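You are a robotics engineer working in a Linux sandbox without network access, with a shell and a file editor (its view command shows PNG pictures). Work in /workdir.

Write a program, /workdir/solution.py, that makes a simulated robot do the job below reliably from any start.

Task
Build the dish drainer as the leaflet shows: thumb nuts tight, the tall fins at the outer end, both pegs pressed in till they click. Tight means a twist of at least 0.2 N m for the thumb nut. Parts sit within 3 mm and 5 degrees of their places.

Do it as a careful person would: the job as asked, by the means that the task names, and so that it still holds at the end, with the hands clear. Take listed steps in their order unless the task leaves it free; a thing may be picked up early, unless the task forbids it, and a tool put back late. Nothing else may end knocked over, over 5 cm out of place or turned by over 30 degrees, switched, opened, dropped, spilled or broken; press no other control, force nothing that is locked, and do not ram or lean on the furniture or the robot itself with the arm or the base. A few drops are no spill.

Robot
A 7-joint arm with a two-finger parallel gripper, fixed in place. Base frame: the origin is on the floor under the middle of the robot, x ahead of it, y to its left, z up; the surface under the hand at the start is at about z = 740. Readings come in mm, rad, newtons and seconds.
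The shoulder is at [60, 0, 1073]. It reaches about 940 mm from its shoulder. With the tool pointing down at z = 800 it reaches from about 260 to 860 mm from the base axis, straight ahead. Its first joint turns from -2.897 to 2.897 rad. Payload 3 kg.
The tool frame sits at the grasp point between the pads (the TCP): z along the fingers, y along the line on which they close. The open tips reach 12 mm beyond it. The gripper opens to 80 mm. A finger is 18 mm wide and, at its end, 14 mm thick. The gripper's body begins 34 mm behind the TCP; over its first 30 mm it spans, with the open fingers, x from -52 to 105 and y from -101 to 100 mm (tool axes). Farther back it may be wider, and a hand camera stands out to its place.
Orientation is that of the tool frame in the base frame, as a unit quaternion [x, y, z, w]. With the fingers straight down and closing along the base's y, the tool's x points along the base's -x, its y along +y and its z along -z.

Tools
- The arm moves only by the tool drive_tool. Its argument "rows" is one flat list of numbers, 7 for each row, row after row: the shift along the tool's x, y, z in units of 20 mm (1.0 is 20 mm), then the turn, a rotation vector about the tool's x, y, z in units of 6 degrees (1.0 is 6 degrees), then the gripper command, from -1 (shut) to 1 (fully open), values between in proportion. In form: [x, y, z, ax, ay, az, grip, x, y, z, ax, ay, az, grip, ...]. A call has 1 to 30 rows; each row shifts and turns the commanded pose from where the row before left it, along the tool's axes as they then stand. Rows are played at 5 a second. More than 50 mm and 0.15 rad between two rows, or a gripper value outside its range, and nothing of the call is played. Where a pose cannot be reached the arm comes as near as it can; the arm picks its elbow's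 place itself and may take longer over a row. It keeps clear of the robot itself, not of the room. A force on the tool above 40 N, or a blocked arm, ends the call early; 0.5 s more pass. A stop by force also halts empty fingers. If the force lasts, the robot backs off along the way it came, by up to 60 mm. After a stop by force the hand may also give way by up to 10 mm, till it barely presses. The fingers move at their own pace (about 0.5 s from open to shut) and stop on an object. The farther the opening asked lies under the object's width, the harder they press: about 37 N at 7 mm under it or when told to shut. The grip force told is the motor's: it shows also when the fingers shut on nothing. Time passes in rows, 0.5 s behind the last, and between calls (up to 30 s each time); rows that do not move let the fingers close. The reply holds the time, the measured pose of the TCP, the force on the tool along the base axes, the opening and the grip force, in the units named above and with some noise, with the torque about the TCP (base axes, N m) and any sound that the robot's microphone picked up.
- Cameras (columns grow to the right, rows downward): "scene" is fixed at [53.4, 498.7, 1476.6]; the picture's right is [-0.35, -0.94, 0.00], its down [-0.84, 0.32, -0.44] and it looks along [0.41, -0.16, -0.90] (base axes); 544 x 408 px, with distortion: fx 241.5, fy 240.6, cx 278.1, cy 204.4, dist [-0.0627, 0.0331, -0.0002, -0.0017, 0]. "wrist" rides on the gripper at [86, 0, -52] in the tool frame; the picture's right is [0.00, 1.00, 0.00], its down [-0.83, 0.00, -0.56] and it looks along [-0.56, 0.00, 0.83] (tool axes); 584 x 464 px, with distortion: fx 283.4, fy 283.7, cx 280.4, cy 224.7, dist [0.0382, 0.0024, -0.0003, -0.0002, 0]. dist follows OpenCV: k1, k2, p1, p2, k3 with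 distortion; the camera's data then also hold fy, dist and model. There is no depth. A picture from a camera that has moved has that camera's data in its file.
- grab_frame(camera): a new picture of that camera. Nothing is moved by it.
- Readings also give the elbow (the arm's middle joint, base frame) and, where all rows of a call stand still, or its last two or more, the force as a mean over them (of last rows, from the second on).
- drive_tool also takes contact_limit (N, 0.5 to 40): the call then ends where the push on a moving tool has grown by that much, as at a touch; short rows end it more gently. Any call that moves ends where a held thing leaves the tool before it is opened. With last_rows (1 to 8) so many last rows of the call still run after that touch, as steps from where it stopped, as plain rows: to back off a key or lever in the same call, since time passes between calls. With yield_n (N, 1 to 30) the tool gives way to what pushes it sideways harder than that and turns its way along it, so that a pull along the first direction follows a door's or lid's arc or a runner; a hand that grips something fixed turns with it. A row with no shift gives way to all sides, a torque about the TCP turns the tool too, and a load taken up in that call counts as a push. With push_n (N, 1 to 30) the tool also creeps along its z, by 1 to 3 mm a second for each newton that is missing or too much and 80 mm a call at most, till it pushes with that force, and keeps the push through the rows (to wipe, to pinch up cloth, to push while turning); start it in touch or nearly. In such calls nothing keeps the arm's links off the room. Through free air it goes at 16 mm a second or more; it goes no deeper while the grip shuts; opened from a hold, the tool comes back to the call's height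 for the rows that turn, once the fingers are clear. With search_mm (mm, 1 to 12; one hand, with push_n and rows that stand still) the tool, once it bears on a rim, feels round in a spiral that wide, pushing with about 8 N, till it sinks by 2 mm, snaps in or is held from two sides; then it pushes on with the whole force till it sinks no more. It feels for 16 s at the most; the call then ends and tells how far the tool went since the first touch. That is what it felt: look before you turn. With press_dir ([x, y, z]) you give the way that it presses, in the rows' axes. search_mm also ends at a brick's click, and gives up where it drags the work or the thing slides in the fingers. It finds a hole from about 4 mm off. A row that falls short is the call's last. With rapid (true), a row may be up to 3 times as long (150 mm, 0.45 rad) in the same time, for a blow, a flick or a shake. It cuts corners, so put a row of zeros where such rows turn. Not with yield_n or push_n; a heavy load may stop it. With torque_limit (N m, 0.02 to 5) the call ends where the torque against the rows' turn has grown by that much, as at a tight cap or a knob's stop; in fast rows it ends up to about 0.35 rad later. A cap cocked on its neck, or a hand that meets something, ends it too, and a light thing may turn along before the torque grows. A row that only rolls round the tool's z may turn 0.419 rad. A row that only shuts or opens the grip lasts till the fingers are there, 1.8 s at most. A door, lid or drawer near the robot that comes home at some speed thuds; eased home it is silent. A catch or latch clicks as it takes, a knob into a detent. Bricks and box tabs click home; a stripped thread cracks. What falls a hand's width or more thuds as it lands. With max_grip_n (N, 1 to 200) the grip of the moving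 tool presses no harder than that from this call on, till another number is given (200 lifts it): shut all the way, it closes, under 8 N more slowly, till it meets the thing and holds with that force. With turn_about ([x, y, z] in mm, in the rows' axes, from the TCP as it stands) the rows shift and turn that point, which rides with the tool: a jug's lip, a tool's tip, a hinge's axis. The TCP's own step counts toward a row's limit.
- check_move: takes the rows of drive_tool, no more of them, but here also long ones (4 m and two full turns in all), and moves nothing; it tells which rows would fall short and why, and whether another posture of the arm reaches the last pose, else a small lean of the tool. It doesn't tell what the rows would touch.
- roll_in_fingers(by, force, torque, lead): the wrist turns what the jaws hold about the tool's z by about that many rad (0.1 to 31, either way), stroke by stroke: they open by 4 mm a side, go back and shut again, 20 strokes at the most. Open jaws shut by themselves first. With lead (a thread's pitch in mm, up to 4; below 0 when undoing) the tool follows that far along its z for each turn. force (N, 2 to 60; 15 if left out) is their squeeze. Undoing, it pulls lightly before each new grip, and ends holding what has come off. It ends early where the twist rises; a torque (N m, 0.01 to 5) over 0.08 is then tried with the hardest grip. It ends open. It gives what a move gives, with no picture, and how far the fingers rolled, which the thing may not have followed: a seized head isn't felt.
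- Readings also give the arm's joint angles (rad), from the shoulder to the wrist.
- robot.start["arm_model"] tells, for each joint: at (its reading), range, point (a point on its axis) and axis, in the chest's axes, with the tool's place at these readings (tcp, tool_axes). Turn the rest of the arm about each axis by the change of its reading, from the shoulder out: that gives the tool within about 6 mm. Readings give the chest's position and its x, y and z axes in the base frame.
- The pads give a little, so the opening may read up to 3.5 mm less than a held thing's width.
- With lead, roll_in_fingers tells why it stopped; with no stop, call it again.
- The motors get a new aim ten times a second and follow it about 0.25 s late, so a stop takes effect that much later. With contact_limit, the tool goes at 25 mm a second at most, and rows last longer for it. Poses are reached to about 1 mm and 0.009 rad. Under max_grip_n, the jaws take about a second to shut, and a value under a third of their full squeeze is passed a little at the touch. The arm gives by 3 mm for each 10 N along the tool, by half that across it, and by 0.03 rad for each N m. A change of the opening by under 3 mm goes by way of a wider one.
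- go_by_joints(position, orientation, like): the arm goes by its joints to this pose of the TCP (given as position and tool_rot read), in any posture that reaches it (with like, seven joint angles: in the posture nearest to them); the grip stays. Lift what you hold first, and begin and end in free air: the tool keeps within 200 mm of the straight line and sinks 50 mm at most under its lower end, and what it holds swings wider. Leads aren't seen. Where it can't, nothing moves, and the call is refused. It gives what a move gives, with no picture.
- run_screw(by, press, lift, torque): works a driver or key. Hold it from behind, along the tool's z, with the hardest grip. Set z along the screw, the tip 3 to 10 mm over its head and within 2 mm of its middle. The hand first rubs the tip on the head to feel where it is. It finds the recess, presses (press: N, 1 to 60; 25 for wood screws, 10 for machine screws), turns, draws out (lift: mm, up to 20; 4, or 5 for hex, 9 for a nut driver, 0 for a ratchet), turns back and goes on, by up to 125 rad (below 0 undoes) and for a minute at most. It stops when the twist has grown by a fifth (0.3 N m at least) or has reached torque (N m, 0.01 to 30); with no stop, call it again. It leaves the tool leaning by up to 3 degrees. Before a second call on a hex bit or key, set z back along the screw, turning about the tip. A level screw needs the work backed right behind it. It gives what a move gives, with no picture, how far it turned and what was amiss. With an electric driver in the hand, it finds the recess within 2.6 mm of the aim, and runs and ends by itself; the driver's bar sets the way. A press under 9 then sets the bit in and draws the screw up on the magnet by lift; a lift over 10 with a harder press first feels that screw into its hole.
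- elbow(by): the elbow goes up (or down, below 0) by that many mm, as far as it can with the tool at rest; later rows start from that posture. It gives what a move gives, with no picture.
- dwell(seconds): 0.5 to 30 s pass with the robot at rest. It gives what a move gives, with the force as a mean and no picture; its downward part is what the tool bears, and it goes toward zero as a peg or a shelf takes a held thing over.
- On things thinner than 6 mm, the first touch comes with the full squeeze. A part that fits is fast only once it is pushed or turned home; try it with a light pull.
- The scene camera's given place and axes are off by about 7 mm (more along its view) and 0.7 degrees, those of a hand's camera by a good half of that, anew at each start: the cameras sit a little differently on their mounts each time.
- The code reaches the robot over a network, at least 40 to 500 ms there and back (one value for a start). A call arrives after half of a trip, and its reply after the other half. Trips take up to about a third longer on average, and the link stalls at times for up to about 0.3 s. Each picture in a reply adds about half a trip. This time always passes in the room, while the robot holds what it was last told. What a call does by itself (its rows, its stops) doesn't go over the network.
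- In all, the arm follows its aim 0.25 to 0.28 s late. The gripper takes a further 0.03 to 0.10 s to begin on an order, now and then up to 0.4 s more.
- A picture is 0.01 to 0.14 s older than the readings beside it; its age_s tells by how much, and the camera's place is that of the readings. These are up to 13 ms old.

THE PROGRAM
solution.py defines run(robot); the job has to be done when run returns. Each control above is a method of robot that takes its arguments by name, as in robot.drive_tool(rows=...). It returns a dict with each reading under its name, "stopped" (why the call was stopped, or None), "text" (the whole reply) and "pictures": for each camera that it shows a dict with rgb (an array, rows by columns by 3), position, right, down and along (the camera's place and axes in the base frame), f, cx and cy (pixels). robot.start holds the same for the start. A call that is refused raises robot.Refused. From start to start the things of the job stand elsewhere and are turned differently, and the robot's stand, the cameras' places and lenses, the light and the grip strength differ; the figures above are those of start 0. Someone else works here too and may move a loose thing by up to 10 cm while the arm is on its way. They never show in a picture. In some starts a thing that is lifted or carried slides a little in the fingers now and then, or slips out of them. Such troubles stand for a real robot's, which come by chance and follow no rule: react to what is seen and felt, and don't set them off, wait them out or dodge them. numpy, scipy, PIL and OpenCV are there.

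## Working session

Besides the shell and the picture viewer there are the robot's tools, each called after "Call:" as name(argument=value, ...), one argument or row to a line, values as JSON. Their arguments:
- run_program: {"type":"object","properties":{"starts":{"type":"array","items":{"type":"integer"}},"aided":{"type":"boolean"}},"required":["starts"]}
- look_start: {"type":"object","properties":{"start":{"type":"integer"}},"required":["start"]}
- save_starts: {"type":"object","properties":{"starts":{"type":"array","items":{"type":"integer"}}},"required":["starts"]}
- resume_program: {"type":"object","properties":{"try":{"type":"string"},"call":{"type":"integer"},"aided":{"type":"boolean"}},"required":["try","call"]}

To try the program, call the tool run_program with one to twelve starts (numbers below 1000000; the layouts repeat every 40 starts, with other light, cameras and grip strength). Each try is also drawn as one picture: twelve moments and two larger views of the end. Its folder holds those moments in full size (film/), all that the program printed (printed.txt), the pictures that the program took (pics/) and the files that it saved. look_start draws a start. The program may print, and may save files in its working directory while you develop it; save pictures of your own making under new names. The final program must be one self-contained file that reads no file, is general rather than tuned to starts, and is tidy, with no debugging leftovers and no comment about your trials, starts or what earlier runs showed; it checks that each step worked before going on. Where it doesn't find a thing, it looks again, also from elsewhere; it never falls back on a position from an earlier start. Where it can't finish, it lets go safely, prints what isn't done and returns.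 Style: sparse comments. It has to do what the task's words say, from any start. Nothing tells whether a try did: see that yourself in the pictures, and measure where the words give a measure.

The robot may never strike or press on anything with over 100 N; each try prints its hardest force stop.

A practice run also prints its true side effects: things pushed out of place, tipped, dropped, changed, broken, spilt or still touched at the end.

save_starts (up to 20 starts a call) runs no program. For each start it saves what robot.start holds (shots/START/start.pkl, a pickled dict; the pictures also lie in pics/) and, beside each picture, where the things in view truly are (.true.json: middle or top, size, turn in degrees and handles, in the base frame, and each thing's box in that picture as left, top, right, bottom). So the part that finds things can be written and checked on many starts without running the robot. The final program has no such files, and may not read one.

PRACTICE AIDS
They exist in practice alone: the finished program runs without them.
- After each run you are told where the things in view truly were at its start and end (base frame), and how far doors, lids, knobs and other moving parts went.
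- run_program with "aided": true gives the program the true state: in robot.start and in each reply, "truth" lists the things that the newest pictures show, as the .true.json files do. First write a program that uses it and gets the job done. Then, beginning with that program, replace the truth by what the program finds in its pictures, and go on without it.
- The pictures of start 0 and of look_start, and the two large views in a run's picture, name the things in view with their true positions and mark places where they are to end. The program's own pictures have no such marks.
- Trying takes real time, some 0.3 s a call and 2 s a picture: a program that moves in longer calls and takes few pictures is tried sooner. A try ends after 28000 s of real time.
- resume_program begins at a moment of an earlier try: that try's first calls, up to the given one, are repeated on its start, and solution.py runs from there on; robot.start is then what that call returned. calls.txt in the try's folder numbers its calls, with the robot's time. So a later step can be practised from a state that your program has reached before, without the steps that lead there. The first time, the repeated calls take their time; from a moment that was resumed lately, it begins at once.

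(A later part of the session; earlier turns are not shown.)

Call:
run_program(
  starts=[80,87,92,93,94,95,96,97,98,99,100,101],
  aided=true,
)

```text
start 80: the program ran to its end; ended at 602 s after 315 calls; force stops 0; side effects: none; picture: runs/026_start80/film.png
truly, at the start (base frame, mm): drainer slab middle [415.0, 458.0, 765.0], turned 143.0 degrees; notched rail middle [291.0, 363.0, 751.0], turned 136.0 degrees; notched rail middle [400.0, 175.0, 751.0], turned 127.0 degrees; tall plate fin middle [135.0, 809.0, 795.0], turned -56.0 degrees; tall plate fin middle [191.0, 724.0, 795.0], turned -56.0 degrees; tall plate fin middle [210.0, 695.0, 795.0], turned -56.0 degrees; short plate fin middle [154.0, 780.0, 779.0], turned -56.0 degrees; short plate fin middle [172.0, 752.0, 779.0], turned -56.0 degrees; short plate fin middle [229.0, 667.0, 779.0], turned -56.0 degrees; cutlery holder middle [776.0, 243.0, 781.0], turned -51.0 degrees; cutlery divider middle [547.0, 211.0, 809.0], turned -51.0 degrees; thumb nut middle [141.0, 447.0, 748.0], turned -35.0 degrees; thumb nut middle [10.0, 569.0, 748.0], turned 104.0 degrees; thumb nut middle [577.0, 67.0, 748.0], turned 40.0 degrees; thumb nut middle [532.0, 26.0, 748.0], turned 5.0 degrees; drying peg middle [583.0, 167.0, 808.0], turned 129.0 degrees
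truly, at the end (base frame, mm): drainer slab middle [415.0, 458.0, 765.0], turned 143.0 degrees; notched rail middle [445.0, 378.0, 768.0], turned 143.0 degrees; notched rail middle [500.0, 450.0, 768.0], turned 143.0 degrees; tall plate fin middle [483.0, 406.0, 806.0], turned -37.0 degrees; tall plate fin middle [504.0, 390.0, 806.0], turned -37.0 degrees; tall plate fin middle [526.0, 374.0, 806.0], turned -37.0 degrees; short plate fin middle [419.0, 455.0, 790.0], turned -37.0 degrees; short plate fin middle [440.0, 438.0, 790.0], turned -37.0 degrees; short plate fin middle [462.0, 423.0, 790.0], turned -37.0 degrees; cutlery holder middle [292.0, 504.0, 798.0], turned 143.0 degrees; cutlery divider middle [293.0, 503.0, 812.0], turned -37.0 degrees; thumb nut middle [10.0, 569.0, 748.0], turned 104.0 degrees; thumb nut middle [577.0, 67.0, 748.0], turned 40.0 degrees; thumb nut middle [532.0, 26.0, 748.0], turned 5.0 degrees; drying peg middle [312.0, 590.0, 808.0], turned 167.0 degrees; drying peg middle [372.0, 543.0, 808.0], turned -178.0 degrees
Trying again: something has been moved.
Trying again: the divider slipped out of the fingers.

start 87: the program ran to its end; ended at 846 s after 437 calls; force stops 0; side effects: none; picture: runs/026_start87/film.png
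truly, at the start (base frame, mm): drainer slab middle [370.0, 385.0, 765.0], turned 136.0 degrees; notched rail middle [161.0, 314.0, 751.0], turned -47.0 degrees; notched rail middle [367.0, 181.0, 751.0], turned -49.0 degrees; tall plate fin middle [136.0, 817.0, 795.0], turned -62.0 degrees; tall plate fin middle [183.0, 727.0, 795.0], turned -62.0 degrees; tall plate fin middle [199.0, 696.0, 795.0], turned -62.0 degrees; short plate fin middle [152.0, 787.0, 779.0], turned -62.0 degrees; short plate fin middle [167.0, 757.0, 779.0], turned -62.0 degrees; short plate fin middle [215.0, 666.0, 779.0], turned -62.0 degrees; cutlery holder middle [746.0, 245.0, 781.0], turned -164.0 degrees; cutlery divider middle [618.0, 213.0, 809.0], turned -54.0 degrees; thumb nut middle [150.0, 511.0, 748.0], turned -164.0 degrees; thumb nut middle [57.0, 553.0, 748.0], turned 150.0 degrees; thumb nut middle [553.0, 83.0, 748.0], turned -124.0 degrees; thumb nut middle [551.0, 0.0, 748.0], turned -52.0 degrees; drying peg middle [651.0, 168.0, 808.0], turned 126.0 degrees
truly, at the end (base frame, mm): drainer slab middle [370.0, 385.0, 765.0], turned 136.0 degrees; notched rail middle [453.0, 366.0, 768.0], turned -44.0 degrees; notched rail middle [390.0, 302.0, 768.0], turned -44.0 degrees; tall plate fin middle [431.0, 325.0, 806.0], turned -44.0 degrees; tall plate fin middle [450.0, 306.0, 806.0], turned -44.0 degrees; tall plate fin middle [469.0, 287.0, 806.0], turned -44.0 degrees; short plate fin middle [373.0, 381.0, 790.0], turned -44.0 degrees; short plate fin middle [393.0, 362.0, 790.0], turned -44.0 degrees; short plate fin middle [412.0, 343.0, 790.0], turned -44.0 degrees; cutlery holder middle [253.0, 445.0, 798.0], turned 136.0 degrees; cutlery divider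 middle [254.0, 446.0, 812.0], turned -44.0 degrees; thumb nut middle [150.0, 511.0, 748.0], turned -164.0 degrees; thumb nut middle [57.0, 553.0, 748.0], turned 150.0 degrees; thumb nut middle [553.0, 83.0, 748.0], turned -124.0 degrees; thumb nut middle [551.0, 0.0, 748.0], turned -52.0 degrees; drying peg middle [283.0, 527.0, 808.0], turned 72.0 degrees
Trying again: something has been moved.
Trying again: there is no free way.
Trying again: there is no free way.
Trying again: there is no free way.
Trying again: the divider slipped out of the fingers.
Trying again: the peg slipped out of the fingers.
Trying again: the peg slipped out of the fingers.

start 92: the program ran to its end; ended at 1122 s after 554 calls; force stops 0; side effects: none; picture: runs/026_start92/film.png
truly, at the start (base frame, mm): drainer slab middle [583.0, 347.0, 765.0], turned -46.0 degrees; notched rail middle [512.0, 589.0, 751.0], turned -40.0 degrees; notched rail middle [417.0, 277.0, 751.0], turned 146.0 degrees; tall plate fin middle [280.0, 641.0, 795.0], turned -40.0 degrees; tall plate fin middle [358.0, 575.0, 795.0], turned -40.0 degrees; tall plate fin middle [384.0, 553.0, 795.0], turned -40.0 degrees; short plate fin middle [306.0, 619.0, 779.0], turned -40.0 degrees; short plate fin middle [332.0, 597.0, 779.0], turned -40.0 degrees; short plate fin middle [410.0, 531.0, 779.0], turned -40.0 degrees; cutlery holder middle [614.0, 79.0, 781.0], turned 87.0 degrees; cutlery divider middle [757.0, 166.0, 809.0], turned -41.0 degrees; thumb nut middle [208.0, 453.0, 748.0], turned -45.0 degrees; thumb nut middle [249.0, 418.0, 748.0], turned 139.0 degrees; thumb nut middle [686.0, -20.0, 748.0], turned 108.0 degrees; thumb nut middle [897.0, 51.0, 748.0], turned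 -72.0 degrees; drying peg middle [799.0, 129.0, 808.0], turned 139.0 degrees
truly, at the end (base frame, mm): drainer slab middle [583.0, 346.0, 765.0], turned -46.0 degrees; notched rail middle [565.0, 430.0, 768.0], turned -45.0 degrees; notched rail middle [500.0, 367.0, 768.0], turned 135.0 degrees; tall plate fin middle [523.0, 408.0, 806.0], turned -46.0 degrees; tall plate fin middle [485.0, 446.0, 806.0], turned -46.0 degrees; tall plate fin middle [504.0, 427.0, 806.0], turned -46.0 degrees; short plate fin middle [561.0, 370.0, 790.0], turned -46.0 degrees; short plate fin middle [542.0, 389.0, 790.0], turned -46.0 degrees; short plate fin middle [580.0, 350.0, 790.0], turned -46.0 degrees; cutlery holder middle [697.0, 284.0, 798.0], turned -46.0 degrees; cutlery divider middle [757.0, 166.0, 809.0], turned -41.0 degrees; thumb nut middle [208.0, 453.0, 748.0], turned -45.0 degrees; thumb nut middle [249.0, 418.0, 748.0], turned 139.0 degrees; thumb nut middle [686.0, -20.0, 748.0], turned 108.0 degrees; thumb nut middle [897.0, 51.0, 748.0], turned -72.0 degrees; drying peg middle [799.0, 129.0, 808.0], turned 139.0 degrees
Trying again: the tall fin slipped out of the fingers.
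Trying again: something has been moved.
Trying again: the tall fin slipped out of the fingers.
Trying again: the short fin slipped out of the fingers.
Trying again: the short fin could not be picked up.
Trying again: something has been moved.
Trying again: the short fin slipped out of the fingers.
Trying again: the holder slipped out of the fingers.

start 93: the program ran to its end; ended at 1376 s after 557 calls; force stops 0; side effects: none; picture: runs/026_start93/film.png
truly, at the start (base frame, mm): drainer slab middle [492.0, 369.0, 765.0], turned -44.0 degrees; notched rail middle [333.0, 316.0, 751.0], turned -53.0 degrees; notched rail middle [378.0, 152.0, 751.0], turned -40.0 degrees; tall plate fin middle [192.0, 735.0, 795.0], turned -57.0 degrees; tall plate fin middle [248.0, 650.0, 795.0], turned -57.0 degrees; tall plate fin middle [267.0, 621.0, 795.0], turned -57.0 degrees; short plate fin middle [211.0, 706.0, 779.0], turned -57.0 degrees; short plate fin middle [286.0, 593.0, 779.0], turned -57.0 degrees; cutlery holder middle [797.0, 55.0, 781.0], turned -134.0 degrees; cutlery divider middle [614.0, 68.0, 809.0], turned -69.0 degrees; thumb nut middle [522.0, 87.0, 748.0], turned -141.0 degrees; thumb nut middle [591.0, -109.0, 748.0], turned -7.0 degrees; drying peg middle [634.0, 16.0, 808.0], turned 111.0 degrees; drying peg middle [654.0, -36.0, 808.0], turned 111.0 degrees; peg holder middle [634.0, 16.0, 758.0], turned -69.0 degrees
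truly, at the end (base frame, mm): drainer slab middle [492.0, 369.0, 765.0], turned -44.0 degrees; notched rail middle [408.0, 387.0, 768.0], turned -44.0 degrees; notched rail middle [471.0, 451.0, 768.0], turned 136.0 degrees; tall plate fin middle [431.0, 428.0, 806.0], turned -44.0 degrees; tall plate fin middle [411.0, 447.0, 806.0], turned -44.0 degrees; tall plate fin middle [392.0, 466.0, 806.0], turned -44.0 degrees; short plate fin middle [488.0, 372.0, 790.0], turned -44.0 degrees; short plate fin middle [468.0, 391.0, 790.0], turned -44.0 degrees; short plate fin middle [449.0, 410.0, 790.0], turned -44.0 degrees; cutlery holder middle [608.0, 310.0, 798.0], turned -44.0 degrees; cutlery divider middle [608.0, 309.0, 812.0], turned -44.0 degrees; thumb nut middle [522.0, 87.0, 748.0], turned -141.0 degrees; thumb nut middle [591.0, -109.0, 748.0], turned -7.0 degrees; drying peg middle [641.0, 10.0, 809.0], turned 113.0 degrees; drying peg middle [654.0, -37.0, 808.0], turned 111.0 degrees; dish drainer leaflet middle [659.0, 499.0, 873.0], turned -49.0 degrees
Trying again: the tall fin slipped out of the fingers.
Trying again: something has been moved.
Trying again: the holder slipped out of the fingers.
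Trying again: the divider slipped out of the fingers.
Trying again: something has been moved.
Trying again: something has been moved.

start 94: the program ran to its end; ended at 1038 s after 466 calls; force stops 0; side effects: none; picture: runs/026_start94/film.png
truly, at the start (base frame, mm): drainer slab middle [410.0, 440.0, 765.0], turned -43.0 degrees; notched rail middle [206.0, 406.0, 751.0], turned -32.0 degrees; notched rail middle [294.0, 200.0, 751.0], turned -38.0 degrees; tall plate fin middle [100.0, 766.0, 795.0], turned -58.0 degrees; tall plate fin middle [154.0, 679.0, 795.0], turned -58.0 degrees; tall plate fin middle [172.0, 650.0, 795.0], turned -58.0 degrees; short plate fin middle [118.0, 737.0, 779.0], turned -58.0 degrees; short plate fin middle [190.0, 622.0, 779.0], turned -58.0 degrees; cutlery holder middle [739.0, 324.0, 781.0], turned 18.0 degrees; cutlery divider middle [529.0, 196.0, 809.0], turned -51.0 degrees; thumb nut middle [433.0, 127.0, 748.0], turned -114.0 degrees; thumb nut middle [503.0, -33.0, 748.0], turned -18.0 degrees; drying peg middle [565.0, 153.0, 808.0], turned 129.0 degrees; drying peg middle [600.0, 109.0, 808.0], turned 129.0 degrees; peg holder middle [565.0, 153.0, 758.0], turned -51.0 degrees; dish drainer leaflet middle [561.0, 623.0, 873.0], turned -44.0 degrees
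truly, at the end (base frame, mm): drainer slab middle [410.0, 440.0, 765.0], turned -43.0 degrees; notched rail middle [326.0, 455.0, 768.0], turned -43.0 degrees; notched rail middle [388.0, 521.0, 768.0], turned -43.0 degrees; tall plate fin middle [347.0, 497.0, 806.0], turned -43.0 degrees; tall plate fin middle [328.0, 516.0, 806.0], turned -43.0 degrees; tall plate fin middle [308.0, 534.0, 806.0], turned -43.0 degrees; short plate fin middle [406.0, 442.0, 790.0], turned -43.0 degrees; short plate fin middle [386.0, 461.0, 790.0], turned -43.0 degrees; short plate fin middle [367.0, 480.0, 790.0], turned -43.0 degrees; cutlery holder middle [527.0, 381.0, 798.0], turned 137.0 degrees; cutlery divider middle [527.0, 382.0, 812.0], turned -43.0 degrees; thumb nut middle [433.0, 127.0, 748.0], turned -114.0 degrees; thumb nut middle [503.0, -33.0, 748.0], turned -18.0 degrees; drying peg middle [578.0, 151.0, 809.0], turned 135.0 degrees; drying peg middle [579.0, 187.0, 766.0], turned 113.0 degrees; peg holder middle [565.0, 153.0, 758.0], turned -51.0 degrees
Trying again: the tall fin slipped out of the fingers.
Trying again: the short fin slipped out of the fingers.
Trying again: there is no free way.
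Trying again: there is no free way.
Trying again: there is no free way.
Trying again: the peg slipped out of the fingers.
Trying again: something has been moved.
Trying again: something has been moved.
Trying again: something has been moved.
Trying again: something has been moved.
Trying again: something has been moved.
Trying again: something has been moved.
Trying again: something has been moved.
Trying again: something has been moved.
Trying again: something has been moved.
Trying again: something has been moved.
Trying again: something has been moved.
Trying again: something has been moved.
Trying again: something has been moved.
Trying again: something has been moved.
Trying again: something has been moved.
FAILED peg the peg could not be put in its place
    try: _run(robot)
         ~~~~^^^^^^^
  File "solution.py", line 2148, in _run
    try: job.install(kind,seat)
         ~~~~~~~~~~~^^^^^^^^^^^
  File "solution.py", line 2011, in install
    self.attempt(kind, seat)
    ~~~~~~~~~~~~^^^^^^^^^^^^
  File "solution.py", line 1995, in attempt
    part = self.bring(parts, seat_stops(self.slab, kind, seat))
  File "solution.py", line 1879, in bring
    _, grip, pose, part, planner = min(options, key=lambda option: option[0])
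                                   ~~~^^^^^^^^^^^^^^^^^^^^^^^^^^^^^^^^^^^^^^^
ValueError: min() iterable argument is empty

start 95: the program ran to its end; ended at 1043 s after 484 calls; force stops 0; side effects: none; picture: runs/026_start95/film.png
truly, at the start (base frame, mm): drainer slab middle [541.0, 402.0, 765.0], turned 136.0 degrees; notched rail middle [315.0, 350.0, 751.0], turned 107.0 degrees; notched rail middle [518.0, 95.0, 751.0], turned -32.0 degrees; tall plate fin middle [250.0, 683.0, 795.0], turned -43.0 degrees; tall plate fin middle [325.0, 613.0, 795.0], turned -43.0 degrees; tall plate fin middle [350.0, 590.0, 795.0], turned -43.0 degrees; short plate fin middle [275.0, 660.0, 779.0], turned -43.0 degrees; short plate fin middle [300.0, 637.0, 779.0], turned -43.0 degrees; short plate fin middle [375.0, 567.0, 779.0], turned -43.0 degrees; cutlery holder middle [839.0, 215.0, 781.0], turned -3.0 degrees; cutlery divider middle [697.0, 105.0, 809.0], turned -43.0 degrees; thumb nut middle [178.0, 483.0, 748.0], turned 67.0 degrees; thumb nut middle [178.0, 591.0, 748.0], turned 110.0 degrees; thumb nut middle [661.0, -52.0, 748.0], turned 69.0 degrees; thumb nut middle [628.0, -16.0, 748.0], turned 70.0 degrees; drying peg middle [738.0, 67.0, 808.0], turned 137.0 degrees
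truly, at the end (base frame, mm): drainer slab middle [541.0, 402.0, 765.0], turned 136.0 degrees; notched rail middle [624.0, 383.0, 768.0], turned 136.0 degrees; notched rail middle [561.0, 319.0, 768.0], turned 136.0 degrees; tall plate fin middle [602.0, 342.0, 806.0], turned -44.0 degrees; tall plate fin middle [621.0, 323.0, 806.0], turned -44.0 degrees; tall plate fin middle [641.0, 304.0, 806.0], turned -44.0 degrees; short plate fin middle [544.0, 398.0, 790.0], turned 136.0 degrees; short plate fin middle [563.0, 379.0, 790.0], turned -44.0 degrees; short plate fin middle [583.0, 360.0, 790.0], turned -44.0 degrees; cutlery holder middle [425.0, 463.0, 798.0], turned -45.0 degrees; cutlery divider middle [425.0, 463.0, 812.0], turned -45.0 degrees; thumb nut middle [178.0, 483.0, 748.0], turned 67.0 degrees; thumb nut middle [178.0, 591.0, 748.0], turned 110.0 degrees; thumb nut middle [661.0, -52.0, 748.0], turned 69.0 degrees; thumb nut middle [628.0, -16.0, 748.0], turned 70.0 degrees; drying peg middle [510.0, 492.0, 807.0], turned -93.0 degrees
Trying again: the tall fin slipped out of the fingers.
Trying again: something has been moved.
Trying again: the short fin slipped out of the fingers.
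Trying again: the holder slipped out of the fingers.
Trying again: the peg slipped out of the fingers.
Trying again: the peg slipped out of the fingers.

start 96: the program ran to its end; ended at 1283 s after 603 calls; force stops 0; side effects: none; picture: runs/026_start96/film.png
truly, at the start (base frame, mm): drainer slab middle [519.0, 387.0, 765.0], turned -49.0 degrees; notched rail middle [268.0, 292.0, 751.0], turned -46.0 degrees; notched rail middle [387.0, 290.0, 751.0], turned -48.0 degrees; tall plate fin middle [182.0, 695.0, 795.0], turned -56.0 degrees; tall plate fin middle [239.0, 610.0, 795.0], turned -56.0 degrees; tall plate fin middle [258.0, 581.0, 795.0], turned -56.0 degrees; short plate fin middle [201.0, 666.0, 779.0], turned -56.0 degrees; short plate fin middle [220.0, 638.0, 779.0], turned -56.0 degrees; short plate fin middle [277.0, 553.0, 779.0], turned -56.0 degrees; cutlery holder middle [816.0, 208.0, 781.0], turned 10.0 degrees; cutlery divider middle [669.0, 155.0, 809.0], turned -60.0 degrees; thumb nut middle [207.0, 445.0, 748.0], turned 142.0 degrees; thumb nut middle [58.0, 622.0, 748.0], turned -65.0 degrees; thumb nut middle [578.0, 102.0, 748.0], turned -177.0 degrees; thumb nut middle [603.0, 21.0, 748.0], turned 130.0 degrees; drying peg middle [698.0, 106.0, 808.0], turned 120.0 degrees
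truly, at the end (base frame, mm): drainer slab middle [519.0, 386.0, 765.0], turned -49.0 degrees; notched rail middle [438.0, 411.0, 768.0], turned -49.0 degrees; notched rail middle [505.0, 471.0, 768.0], turned -49.0 degrees; tall plate fin middle [463.0, 451.0, 806.0], turned -49.0 degrees; tall plate fin middle [445.0, 472.0, 806.0], turned -49.0 degrees; tall plate fin middle [427.0, 492.0, 806.0], turned -49.0 degrees; short plate fin middle [516.0, 391.0, 790.0], turned -48.0 degrees; short plate fin middle [498.0, 411.0, 790.0], turned -49.0 degrees; short plate fin middle [480.0, 431.0, 790.0], turned -49.0 degrees; cutlery holder middle [630.0, 316.0, 798.0], turned 131.0 degrees; cutlery divider middle [777.0, 148.0, 742.0], turned 114.0 degrees; thumb nut middle [207.0, 445.0, 748.0], turned 142.0 degrees; thumb nut middle [58.0, 622.0, 748.0], turned -65.0 degrees; thumb nut middle [578.0, 102.0, 748.0], turned -177.0 degrees; thumb nut middle [603.0, 21.0, 748.0], turned 130.0 degrees; drying peg middle [542.0, 294.0, 807.0], turned 121.0 degrees
Trying again: the rail slipped out of the fingers.
Trying again: the tall fin slipped out of the fingers.
Trying again: the tall fin could not be picked up.
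Trying again: the short fin slipped out of the fingers.
Trying again: the holder slipped out of the fingers.
Trying again: the divider slipped out of the fingers.
Trying again: something has been moved.
Trying again: something has been moved.
Trying again: something has been moved.
Trying again: something has been moved.
Trying again: something has been moved.
Trying again: something has been moved.
Trying again: something has been moved.
Trying again: something has been moved.
Trying again: something has been moved.
Trying again: something has been moved.
Trying again: something has been moved.
Trying again: something has been moved.
Trying again: something has been moved.
Trying again: something has been moved.
FAILED divider the divider could not be put in its place

start 97: the program ran to its end; ended at 665 s after 383 calls; force stops 0; side effects: none; picture: runs/026_start97/film.png
truly, at the start (base frame, mm): drainer slab middle [530.0, 342.0, 765.0], turned -45.0 degrees; notched rail middle [438.0, 259.0, 751.0], turned 139.0 degrees; notched rail middle [415.0, 182.0, 751.0], turned -52.0 degrees; tall plate fin middle [334.0, 769.0, 795.0], turned -49.0 degrees; tall plate fin middle [400.0, 692.0, 795.0], turned -49.0 degrees; tall plate fin middle [422.0, 666.0, 795.0], turned -49.0 degrees; short plate fin middle [356.0, 744.0, 779.0], turned -49.0 degrees; short plate fin middle [378.0, 718.0, 779.0], turned -49.0 degrees; short plate fin middle [444.0, 640.0, 779.0], turned -49.0 degrees; cutlery holder middle [818.0, 233.0, 781.0], turned 101.0 degrees; cutlery divider middle [748.0, 117.0, 809.0], turned -51.0 degrees; thumb nut middle [248.0, 404.0, 748.0], turned 98.0 degrees; thumb nut middle [226.0, 556.0, 748.0], turned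 -121.0 degrees; thumb nut middle [659.0, 88.0, 748.0], turned 85.0 degrees; thumb nut middle [586.0, 90.0, 748.0], turned 107.0 degrees; drying peg middle [784.0, 74.0, 808.0], turned 129.0 degrees
truly, at the end (base frame, mm): drainer slab middle [530.0, 342.0, 765.0], turned -45.0 degrees; notched rail middle [447.0, 363.0, 768.0], turned -45.0 degrees; tall plate fin middle [469.0, 403.0, 806.0], turned -45.0 degrees; tall plate fin middle [451.0, 423.0, 806.0], turned -45.0 degrees; tall plate fin middle [431.0, 442.0, 806.0], turned -45.0 degrees; short plate fin middle [527.0, 347.0, 790.0], turned -45.0 degrees; short plate fin middle [507.0, 366.0, 790.0], turned -45.0 degrees; short plate fin middle [488.0, 385.0, 790.0], turned -45.0 degrees; cutlery holder middle [645.0, 280.0, 798.0], turned 135.0 degrees; cutlery divider middle [645.0, 280.0, 812.0], turned -45.0 degrees; thumb nut middle [248.0, 404.0, 748.0], turned 98.0 degrees; thumb nut middle [226.0, 556.0, 748.0], turned -121.0 degrees; drying peg middle [560.0, 252.0, 807.0], turned 144.0 degrees; drying peg middle [613.0, 200.0, 808.0], turned 163.0 degrees; peg holder middle [784.0, 74.0, 758.0], turned -50.0 degrees; dish drainer leaflet middle [730.0, 555.0, 873.0], turned -44.0 degrees
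Trying again: the tall fin slipped out of the fingers.
Trying again: the tall fin slipped out of the fingers.
Trying again: something has been moved.
Trying again: the divider slipped out of the fingers.
Trying again: the peg slipped out of the fingers.

start 98: the program ran to its end; ended at 593 s after 285 calls; force stops 0; side effects: none; picture: runs/026_start98/film.png
truly, at the start (base frame, mm): drainer slab middle [436.0, 392.0, 765.0], turned 133.0 degrees; notched rail middle [143.0, 370.0, 751.0], turned 141.0 degrees; notched rail middle [345.0, 211.0, 751.0], turned -8.0 degrees; tall plate fin middle [147.0, 729.0, 795.0], turned -50.0 degrees; tall plate fin middle [212.0, 650.0, 795.0], turned -50.0 degrees; tall plate fin middle [234.0, 624.0, 795.0], turned -50.0 degrees; short plate fin middle [169.0, 703.0, 779.0], turned -50.0 degrees; short plate fin middle [191.0, 677.0, 779.0], turned -50.0 degrees; short plate fin middle [256.0, 598.0, 779.0], turned -50.0 degrees; cutlery holder middle [788.0, 185.0, 781.0], turned 70.0 degrees; cutlery divider middle [542.0, 147.0, 809.0], turned -45.0 degrees; thumb nut middle [206.0, 431.0, 748.0], turned -13.0 degrees; thumb nut middle [110.0, 519.0, 748.0], turned 89.0 degrees; thumb nut middle [458.0, 58.0, 748.0], turned 49.0 degrees; thumb nut middle [553.0, -28.0, 748.0], turned 1.0 degrees; drying peg middle [582.0, 107.0, 808.0], turned 135.0 degrees
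truly, at the end (base frame, mm): drainer slab middle [436.0, 392.0, 765.0], turned 133.0 degrees; notched rail middle [518.0, 370.0, 768.0], turned 133.0 degrees; notched rail middle [453.0, 309.0, 768.0], turned 133.0 degrees; tall plate fin middle [494.0, 329.0, 806.0], turned -47.0 degrees; tall plate fin middle [513.0, 310.0, 806.0], turned -47.0 degrees; tall plate fin middle [531.0, 290.0, 806.0], turned -47.0 degrees; short plate fin middle [440.0, 388.0, 790.0], turned -47.0 degrees; short plate fin middle [458.0, 368.0, 790.0], turned -47.0 degrees; short plate fin middle [476.0, 349.0, 790.0], turned -47.0 degrees; cutlery holder middle [323.0, 459.0, 798.0], turned 133.0 degrees; cutlery divider middle [324.0, 459.0, 812.0], turned -48.0 degrees; thumb nut middle [206.0, 431.0, 748.0], turned -13.0 degrees; thumb nut middle [110.0, 519.0, 748.0], turned 89.0 degrees; thumb nut middle [458.0, 58.0, 748.0], turned 49.0 degrees; thumb nut middle [553.0, -28.0, 748.0], turned 1.0 degrees; drying peg middle [409.0, 484.0, 807.0], turned 176.0 degrees
Trying again: the divider slipped out of the fingers.
Trying again: the peg slipped out of the fingers.
Trying again: there is no free way.
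Trying again: there is no free way.
Trying again: there is no free way.
Trying again: there is no free way.
Trying again: there is no free way.
Trying again: there is no free way.
Trying again: there is no free way.
Trying again: there is no free way.
Trying again: there is no free way.
Trying again: there is no free way.
Trying again: there is no free way.
Trying again: there is no free way.
Trying again: there is no free way.
Trying again: there is no free way.
Trying again: there is no free way.
FAILED peg the peg could not be put in its place

start 99: the program ran to its end; ended at 1484 s after 582 calls; force stops 0; side effects: none; picture: runs/026_start99/film.png
truly, at the start (base frame, mm): drainer slab middle [580.0, 384.0, 765.0], turned -39.0 degrees; notched rail middle [370.0, 328.0, 751.0], turned 138.0 degrees; notched rail middle [560.0, 172.0, 751.0], turned -53.0 degrees; tall plate fin middle [271.0, 678.0, 795.0], turned -34.0 degrees; tall plate fin middle [356.0, 621.0, 795.0], turned -34.0 degrees; tall plate fin middle [384.0, 602.0, 795.0], turned -34.0 degrees; short plate fin middle [299.0, 659.0, 779.0], turned -34.0 degrees; short plate fin middle [327.0, 640.0, 779.0], turned -34.0 degrees; short plate fin middle [412.0, 583.0, 779.0], turned -34.0 degrees; cutlery holder middle [930.0, 166.0, 781.0], turned 153.0 degrees; cutlery divider middle [755.0, 137.0, 809.0], turned -42.0 degrees; thumb nut middle [510.0, 107.0, 748.0], turned 92.0 degrees; thumb nut middle [741.0, -89.0, 748.0], turned -30.0 degrees; drying peg middle [797.0, 100.0, 808.0], turned 138.0 degrees; drying peg middle [838.0, 62.0, 808.0], turned 138.0 degrees
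truly, at the end (base frame, mm): drainer slab middle [580.0, 384.0, 765.0], turned -39.0 degrees; notched rail middle [495.0, 394.0, 768.0], turned 141.0 degrees; notched rail middle [551.0, 464.0, 768.0], turned -39.0 degrees; tall plate fin middle [513.0, 438.0, 806.0], turned -39.0 degrees; tall plate fin middle [492.0, 454.0, 806.0], turned -39.0 degrees; tall plate fin middle [471.0, 472.0, 806.0], turned -39.0 degrees; short plate fin middle [555.0, 404.0, 790.0], turned -39.0 degrees; short plate fin middle [533.0, 421.0, 790.0], turned -39.0 degrees; short plate fin middle [576.0, 387.0, 790.0], turned -39.0 degrees; cutlery holder middle [814.0, 223.0, 769.0], turned 130.0 degrees; cutlery divider middle [755.0, 137.0, 809.0], turned -42.0 degrees; thumb nut middle [510.0, 107.0, 748.0], turned 92.0 degrees; thumb nut middle [741.0, -89.0, 748.0], turned -30.0 degrees; drying peg middle [797.0, 100.0, 808.0], turned 138.0 degrees; drying peg middle [838.0, 62.0, 808.0], turned 138.0 degrees; peg holder middle [797.0, 100.0, 758.0], turned -42.0 degrees
Trying again: something has been moved.
Trying again: the tall fin slipped out of the fingers.
Trying again: the holder slipped out of the fingers.
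FAILED holder the holder could not be put in its place

start 100: the program ran to its end; ended at 1021 s after 565 calls; force stops 0; side effects: none; picture: runs/026_start100/film.png
truly, at the start (base frame, mm): drainer slab middle [415.0, 439.0, 765.0], turned -41.0 degrees; notched rail middle [98.0, 487.0, 751.0], turned 131.0 degrees; notched rail middle [349.0, 221.0, 751.0], turned -8.0 degrees; tall plate fin middle [104.0, 731.0, 795.0], turned -48.0 degrees; tall plate fin middle [172.0, 655.0, 795.0], turned -48.0 degrees; tall plate fin middle [194.0, 630.0, 795.0], turned -48.0 degrees; short plate fin middle [126.0, 706.0, 779.0], turned -48.0 degrees; short plate fin middle [149.0, 681.0, 779.0], turned -48.0 degrees; short plate fin middle [217.0, 605.0, 779.0], turned -48.0 degrees; cutlery holder middle [687.0, 277.0, 781.0], turned -145.0 degrees; cutlery divider middle [581.0, 197.0, 809.0], turned -73.0 degrees; thumb nut middle [462.0, 101.0, 748.0], turned 73.0 degrees; thumb nut middle [527.0, 48.0, 748.0], turned 142.0 degrees; drying peg middle [598.0, 144.0, 808.0], turned 107.0 degrees; drying peg middle [614.0, 90.0, 808.0], turned 107.0 degrees; peg holder middle [598.0, 144.0, 758.0], turned -73.0 degrees
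truly, at the end (base frame, mm): drainer slab middle [414.0, 438.0, 765.0], turned -41.0 degrees; notched rail middle [389.0, 520.0, 768.0], turned 139.0 degrees; notched rail middle [330.0, 452.0, 768.0], turned 139.0 degrees; tall plate fin middle [350.0, 494.0, 806.0], turned -41.0 degrees; tall plate fin middle [329.0, 512.0, 806.0], turned -41.0 degrees; tall plate fin middle [309.0, 530.0, 806.0], turned -41.0 degrees; short plate fin middle [389.0, 459.0, 790.0], turned -41.0 degrees; short plate fin middle [369.0, 477.0, 790.0], turned -41.0 degrees; short plate fin middle [410.0, 441.0, 790.0], turned -41.0 degrees; cutlery holder middle [535.0, 385.0, 798.0], turned -41.0 degrees; cutlery divider middle [535.0, 385.0, 812.0], turned 139.0 degrees; thumb nut middle [462.0, 101.0, 748.0], turned 73.0 degrees; thumb nut middle [527.0, 48.0, 748.0], turned 142.0 degrees; drying peg middle [508.0, 302.0, 808.0], turned 128.0 degrees; drying peg middle [451.0, 350.0, 807.0], turned -6.0 degrees; peg holder middle [596.0, 144.0, 758.0], turned -73.0 degrees
Trying again: something has been moved.
Trying again: the tall fin slipped out of the fingers.
Trying again: the tall fin slipped out of the fingers.
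Trying again: the divider slipped out of the fingers.
Trying again: the divider could not be picked up.
Trying again: the divider could not be picked up.
Trying again: the divider could not be picked up.
Trying again: the peg slipped out of the fingers.
Trying again: the peg slipped out of the fingers.
Trying again: the peg did not click.

start 101: the program ran to its end; ended at 1763 s after 717 calls; force stops 0; side effects: none; picture: runs/026_start101/film.png
truly, at the start (base frame, mm): drainer slab middle [495.0, 445.0, 765.0], turned -47.0 degrees; notched rail middle [285.0, 401.0, 751.0], turned -20.0 degrees; notched rail middle [519.0, 134.0, 751.0], turned 147.0 degrees; tall plate fin middle [130.0, 704.0, 795.0], turned -45.0 degrees; tall plate fin middle [202.0, 632.0, 795.0], turned -45.0 degrees; tall plate fin middle [226.0, 608.0, 795.0], turned -45.0 degrees; short plate fin middle [154.0, 680.0, 779.0], turned -45.0 degrees; short plate fin middle [178.0, 656.0, 779.0], turned -45.0 degrees; short plate fin middle [250.0, 584.0, 779.0], turned -45.0 degrees; cutlery holder middle [774.0, 428.0, 781.0], turned 82.0 degrees; cutlery divider middle [625.0, 183.0, 809.0], turned -52.0 degrees; thumb nut middle [118.0, 514.0, 748.0], turned 29.0 degrees; thumb nut middle [62.0, 630.0, 748.0], turned 104.0 degrees; thumb nut middle [431.0, 122.0, 748.0], turned 95.0 degrees; thumb nut middle [647.0, -22.0, 748.0], turned -33.0 degrees; drying peg middle [659.0, 139.0, 808.0], turned 128.0 degrees
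truly, at the end (base frame, mm): drainer slab middle [495.0, 445.0, 765.0], turned -47.0 degrees; notched rail middle [413.0, 467.0, 768.0], turned -47.0 degrees; notched rail middle [480.0, 527.0, 768.0], turned -47.0 degrees; tall plate fin middle [438.0, 507.0, 806.0], turned -48.0 degrees; tall plate fin middle [419.0, 527.0, 806.0], turned -48.0 degrees; tall plate fin middle [401.0, 547.0, 806.0], turned -48.0 degrees; short plate fin middle [137.0, 696.0, 779.0], turned -45.0 degrees; short plate fin middle [777.0, 421.0, 827.0], turned 44.0 degrees; short plate fin middle [456.0, 488.0, 790.0], turned -48.0 degrees; cutlery holder middle [774.0, 428.0, 781.0], turned 82.0 degrees; cutlery divider middle [625.0, 183.0, 809.0], turned -52.0 degrees; thumb nut middle [118.0, 514.0, 748.0], turned 29.0 degrees; thumb nut middle [62.0, 630.0, 748.0], turned 104.0 degrees; thumb nut middle [431.0, 122.0, 748.0], turned 95.0 degrees; thumb nut middle [647.0, -22.0, 748.0], turned -33.0 degrees; drying peg middle [659.0, 139.0, 808.0], turned 128.0 degrees
Trying again: the rail slipped out of the fingers.
Trying again: the tall fin slipped out of the fingers.
Trying again: something has been moved.
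Trying again: something has been moved.
Trying again: the tall fin slipped out of the fingers.
Trying again: the short fin slipped out of the fingers.
Trying again: something has been moved.
FAILED short fin a holder was not found
```

```bash
cd /workdir; ls; ls src tmp; wc -l src/*; python3 tmp/sm.py 026 | head -150
```

```text
build.py
pics
runs
shots
solution.py
src
start0
tmp
src:
a_head.py
b_shapes.py
c_view.py
d_scene.py
e_find.py
e_later.py
f_arm.py
g_plan.py
h_job.py
x_common.py
y_dev.py

tmp:
_all.py
base.py
c1.py
c2.py
c3.py
c4.py
c5.py
cases.pkl
collect_tail.py
crop.py
d0.png
d1.png
d10.png
d11.png
d12.png
d13.png
d14.png
d2.png
d3.png
d4.png
d5.png
d6.png
d7.png
d8.png
d9.png
det0.pkl
det1.pkl
det10.pkl
det12.pkl
det22.pkl
det24.pkl
det3.pkl
det30.pkl
det32.pkl
det38.pkl
det4.pkl
det8.pkl
drop_tail.py
e1.py
e10.py
e11.py
e2.py
e3.py
e4.py
e5.py
e6.py
e7.py
e8.py
e9.py
ed.py
f0.png
f1.png
f2.png
f3.png
f4.png
feas.py
fl.pkl
fl.py
ft.py
gt.pkl
h0.png
h1.png
h2.png
h3.png
h4.png
h5.png
ins.py
lay.py
lay0.png
lay2.py
lay20.png
lib.py
m0.png
m12.png
m18.png
m2.py
m24.png
m3.py
m30.png
m36.png
m6.png
m_slab.py
meas.py
mk.py
mont.py
n0.png
n1.png
n2.png
n3.png
n4.png
n5.png
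o1.png
o1.txt
o2.txt
ortho.py
ov.py
p0.png
p1.png
p2.png
p3.png
p4.png
pl.py
pr.sh
q1.py
q2.py
q3.py
r0.png
r1.png
r1.py
r2.png
r3.png
r4.png
r5.png
r6.png
refine.py
show.py
sm.py
src_v1
src_v2
t1.py
t10.py
t11.py
t2.py
t3.py
t4.py
t5.py
t6.py
t7.py
t8.py
t9.py
torque_tail.py
u1.py
u2.py
u3.py
u4.py
u5.py
u6.py
v.png
v2.png
v3.png
v4.png
v5.png
x_slab.pkl
zoom.py
  107 src/a_head.py
  266 src/b_shapes.py
   81 src/c_view.py
  183 src/d_scene.py
  216 src/e_find.py
  151 src/e_later.py
  122 src/f_arm.py
  341 src/g_plan.py
  586 src/h_job.py
   16 src/x_common.py
   32 src/y_dev.py
 2101 total
== 026_start100 1021 END
   rail  025  75 GONE rail [348.5 220 751.5]
   rail  038  105 fallen rail [300 246 751] up [0 0 10] 0.94 1.03
   tall fi 099 216 drop [171.2 655.2 868.8]
   tall fi 117  241 fallen tall fin [172 654 795] up [0 0 10] 0.89 0.77
   tall fi 121 254 SLIP [173.3 655 896.9]
   tall fi 138  279 fallen tall fin [175 657 796] up [0 0 10] 0.90 0.76
   divider 254 470 drop [551.1 337.2 962.5]
   divider 275  497 fallen divider [507 198 751] up [-9.3 -3.8 0.1] 0.77 0.90
   divider 279  507 seen 0.78 [-0.1 0.1 -4.3 0.4 -0.1 0 ]
   divider 279  520 SETBACK the divider could not be picked up
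   divider 296  548 fallen divider [503 201 750] up [-9.4 -3.4 0.1] 0.78 0.92
   divider 300  572 SETBACK the divider could not be picked up
   divider 317  600 fallen divider [500 203 750] up [-9.5 -3.3 0.1] 0.80 0.94
   divider 321  623 SETBACK the divider could not be picked up
   divider 338  652 fallen divider [490 215 751] up [-9.8 0.5 1.9] 0.85 1.06
   divider 356  699 fallen divider [472 203 743] up [-10 0 -0] 0.84 1.05
   divider 366  723 in hand 0.60 -> 0.99 [-4.3 0 1.5 0 0 0 ]
   peg  379 758 drop [ 579.9 180.7 1016.6]
   peg  406  798 fallen peg [419 203 749] up [-10 0 0] 0.87 0.81
   peg  410 818 SLIP [406.2 242.8 878 ]
   peg  428  846 fallen peg [345 241 749] up [-10 0 0] 0.86 0.80
   peg  463  918 down [-0.2 0.8 6.6] [-1.4 -0.1 0.9] in row 5: the force on the tool 
   peg  507  952 in hand 0.73 -> 0.93 [-5.7 0.1 4 -0.3 5.7 0 ]
   peg  507  971 SETBACK the peg did not click
   peg  507  971 to stand [597 142 746] up [0 0 1] tool [18 2 -5]
   peg  526  981 WARN tip -4.77
== 026_start101 1763 END
   rail  043 114 SLIP [526.1 152.5 907.8]
   rail  061  142 fallen rail [521 135 752] up [ 0 0 10] 0.97 1.04
   tall fi 090  200 in hand 0.63 -> 0.94 [-3.1 -0.1 4.8 0.1 2.4 -0.1]
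   tall fi 102 222 SLIP [204.2 632.3 934.1]
   tall fi 120  246 fallen tall fin [187 647 802] up [5.2 0 8.5] 0.94 0.74
   tall fi 130  266 in hand 0.55 -> 0.96 [-0.2 -0.1 7.4 0 -0.1 -0.1]
   tall fi 140  280 GONE short fin [251.8 583.1 779.9]
   tall fi 140  280 GONE short fin [179.7 655.2 779.8]
   tall fi 140  280 GONE tall fin [131.8 703.1 796.3]
   tall fi 140  280 GONE short fin [155.9 679.2 779.8]
   tall fi 140  280 GONE rack [191.8 643.2 752.8]
   tall fi 147  288 rack [174.7 659.1 752.5] ['s', 's', 's', 't']
   tall fi 149  296 GONE tall fin [114.2 720.2 796.1]
   tall fi 149  296 GONE short fin [234.7 598.7 779.6]
   tall fi 149  296 GONE short fin [162.7 671 779.5]
   tall fi 149  296 GONE short fin [138.7 695.4 779.5]
   tall fi 149  296 GONE rack [174.7 659.1 752.5]
   tall fi 156  306 rack [174.8 659.2 752.7] ['s', 's', 's']
   tall fi 168  338 fallen tall fin [111 723 797] up [1.2 0.1 9.9] 0.93 0.75
   tall fi 172 356 drop [107.9 726.7 868.9]
   tall fi 190  384 fallen tall fin [116 721 797] up [0 0 10] 0.93 0.79
   short f 231 468 drop [278.2 626.3 944 ]
   short f 252  495 fallen short fin [332 609 754] up [-9.8 -0.8 -1.8] 0.96 0.99
   short f 256  519 to None [210 430 746] up [-1 0 0] tool [19 -8 23]
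   short f 273  551 to holder [774 395 823] up [0 0 1] tool [ 53 43 -33]
   short f 289  573 GONE holder [778.4 424.9 781.8]
   short f 289  573 GONE short fin [773.1 391.3 853.9]
   short f 308  609 fallen short fin [831 425 794] up [-8.1 -3 5 ] 0.32 0.24
   short f 326  659 fallen short fin [ 744 -144 772] up [ 0 0 10] 0.49 0.41
   short f 338  685 fallen short fin [422 403 782] up [-7 5.3 -4.7] 0.06 0.04
   short f 380  790 fallen short fin [779 421 824] up [-9.7 0.8 2.2] 0.51 0.44
   short f 398  832 fallen short fin [ 749 -137 772] up [ 0 0 10] 0.57 0.45
   short f 416  882 fallen holder [650 432 805] up [2.4 4.3 8.7] 0.32 0.23
   short f 428  920 fallen holder [536 105 799] up [3 7.8 5.5] 0.53 0.29
   short f 446  972 fallen holder [356 783 801] up [-4 0.5 -9.2] 0.37 0.30
   short f 458 1010 fallen holder [ 42 567 801] up [-9.9 1.4 0.5] 0.09 0.06
   short f 482 1101 fallen holder [679 435 790] up [-2 -9.8 0.4] 0.19 0.11
   short f 488 1119 GONE short fin [ 749.5 -137 771.8]
   short f 542 1255 fallen short fin [ 94 258 804] up [-8.8 3.3 -3.5] 0.42 0.33
   short f 597 1390 fallen short fin [ 749 -137 772] up [0 0 10] 0.58 0.48
   short f 615 1439 fallen holder [680 425 785] up [-1.6 9.4 -3.1] 0.25 0.21
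   short f 627 1483 fallen holder [536 106 798] up [3 7.8 5.5] 0.54 0.30
   short f 645 1542 fallen holder [354 782 802] up [-4 0.4 -9.2] 0.37 0.30
   short f 657 1583 fallen holder [ 22 588 804] up [-9.9 1.2 -0.1] 0.06 0.04
   short f 681 1657 fallen holder [646 481 781] up [ 0.5 -9.9 -1.3] 0.32 0.15
   short f 717 1763 fallen holder [ 20 587 802] up [-10 0.6 0.1] 0.05 0.04
   short f 717 1763 FAILED short fin a holder was not found
== 026_start80 602 END
   rail  043  112 GONE rail [292.4 362.8 750.9]
   rail  056  147 fallen rail [269 296 751] up [0 0 10] 0.95 1.00
   divider 209 434 drop [550.1 212.6 909.7]
   divider 228  462 fallen divider [549 214 808] up [0 0 10] 0.79 0.65
   divider 238  509 down [ 1.6 1.3 -0.1] [-0.3 0.6 -0.6] in row 12: the force on the tool
== 026_start87 846 END
   rail  045  109 GONE rail [368.1 180.8 750.8]
   rail  058  144 fallen rail [331 246 751] up [0 0 10] 0.88 0.94
   holder  193  387 SETBACK there is no free way
   holder  193  387 to None [190 357 740] up [0 0 1] tool [20 0 -0]
   holder  193  389 SETBACK there is no free way
   holder  193  389 to None [190 357 740] up [0 0 1] tool [20 0 -0]
   holder  193  391 SETBACK there is no free way
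   holder  193  391 to None [190 357 740] up [0 0 1] tool [20 0 -0]
   divider 232 453 drop [556.1 291.1 985.6]
   divider 253  483 fallen divider [645 274 742] up [-10 0 -0] 0.87 0.96
   divider 277  544 fallen divider [712 256 742] up [-10 0 0] 0.84 1.00
   divider 288  574 in hand 0.75 -> 0.86 [-3 0 1.6 0 -0.3 0 ]
   peg  301 608 drop [685 121.9 916 ]
   peg  321  637 fallen peg [753 135 748] up [-10 0 0] 0.82 0.79
   peg  325  662 to stand [685 123 746] up [0 0 1] tool [ 55 54 -38]
   peg  371 734 drop [651.4 168 905.3]
   peg  391  762 fallen peg [750 158 758] up [-9.8 0 -1.8] 0.88 0.84
   peg  395  782 to None [690 269 748] up [-1 0 0] tool [-78 0 0]
   peg  419  825 in hand 0.41 -> 0.85 [-3.2 0.1 1.4 0 2.6 -0.1]
== 026_start92 1122 END
   tall fi 060 136 drop [383.9 555 903 ]
   tall fi 093  188 fallen tall fin [388 593 799] up [ 4.7 -2.7 8.4] 0.66 0.46
   tall fi 093  188 GONE tall fin [357.9 576.7 795.6]
   tall fi 093  188 GONE short fin [410.1 533.3 779 ]
   tall fi 093  188 GONE short fin [331.9 598.6 779 ]
   tall fi 093  188 GONE short fin [306.1 620.6 779.1]
   tall fi 093  188 GONE tall fin [280.1 642.5 795.7]
   tall fi 093  188 GONE rack [345 587.7 752.1]
   tall fi 093  188 rack [345.3 587.8 752 ] ['s', 's', 's', 't']
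   tall fi 129  273 fallen tall fin [389 593 796] up [ 4.9 -2 8.5] 0.47 0.34
   tall fi 129  273 GONE short fin [332.3 598.8 778.9]
   tall fi 129  273 GONE short fin [410 532.7 778.9]
   tall fi 129  273 GONE short fin [306.4 620.6 779.1]
   tall fi 129  273 GONE tall fin [280.4 642.6 795.6]
   tall fi 129  273 GONE rack [345.3 587.8 752 ]
   tall fi 129  273 rack [345.4 587.9 752 ] ['s', 's', 's', 't']
   tall fi 159  345 fallen tall fin [355 580 796] up [1.1 0 9.9] 0.64 0.45
   tall fi 159  345 GONE short fin [332.3 598.9 778.8]
   tall fi 159  345 GONE short fin [410 532.8 779 ]
   tall fi 159  345 GONE short fin [306.4 620.8 779 ]
   tall fi 159  345 GONE tall fin [280.4 642.7 795.5]
   tall fi 159  345 GONE rack [345.4 587.9 752 ]
   tall fi 159  345 rack [345.2 587.8 752.2] ['s', 's', 's', 't']
   tall fi 183  400 fallen tall fin [355 579 796] up [1.1 0 9.9] 0.88 0.65
   tall fi 204  437 GONE tall fin [391.6 589.9 800.9]
   tall fi 204  437 GONE short fin [410 532.9 779.2]
   tall fi 204  437 GONE short fin [332.3 598.8 779.1]
   tall fi 204  437 GONE short fin [306.4 620.7 779.3]
   tall fi 204  437 GONE tall fin [280.3 642.8 795.8]
   tall fi 204  437 GONE rack [345.2 587.8 752.2]
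   tall fi 211  447 rack [345.1 587.4 752 ] ['s', 's', 's', 't']
   tall fi 223  482 fallen tall fin [395 585 801] up [-2.4 2.2 9.4] 0.92 0.76
   tall fi 246 530 drop [280 642.1 922.6]
   tall fi 267  556 fallen tall fin [252 701 758] up [-9.6 0 -2.7] 0.90 0.88
   tall fi 271  578 to None [275 390 745] up [-1 0 0] tool [-61 0 0]
   tall fi 288  613 to holder [615 46 822] up [0 0 1] tool [-97 89 -11]
   short f 325 686 drop [372.2 572.7 944.7]
   short f 346  713 fallen short fin [360 508 781] up [ 5.8 -2.1 7.9] 0.91 0.80
   short f 356  736 in hand 0.45 -> 0.68 [-1.7 0.1 -4.8 -0.1 2.7 0.1]
   short f 372  777 seen 0.54 [-0.4 -3.4 0 0 0 0 ]
   short f 372  783 SETBACK the short fin could not be picked up
   short f 388  808 fallen short fin [315 615 779] up [ 0 0 10] 0.89 0.72
   short f 390  814 GONE short fin [409.7 532.7 779.1]
   short f 390  814 GONE short fin [314.7 615 779.3]
   short f 390  814 GONE rack [345.1 587.4 752 ]
   short f 397  823 rack [352.6 581.6 751.8] ['s', 's']
   short f 422 877 drop [416.8 525.7 925.5]
   short f 455  929 fallen short fin [357 777 745] up [-10 0 -0] 0.95 0.98Traceback (most recent call last):
  File "/workdir/tmp/sm.py", line 26, in <module>
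    if bad: print('  ',cur,pic,re.sub(r'\.(?=[ \]])','',re.sub(' +',' ',l)).replace('-0 ','0 ')[:130])
            ~~~~~^^^^^^^^^^^^^^^^^^^^^^^^^^^^^^^^^^^^^^^^^^^^^^^^^^^^^^^^^^^^^^^^^^^^^^^^^^^^^^^^^^^^^
BrokenPipeError: [Errno 32] Broken pipe
```

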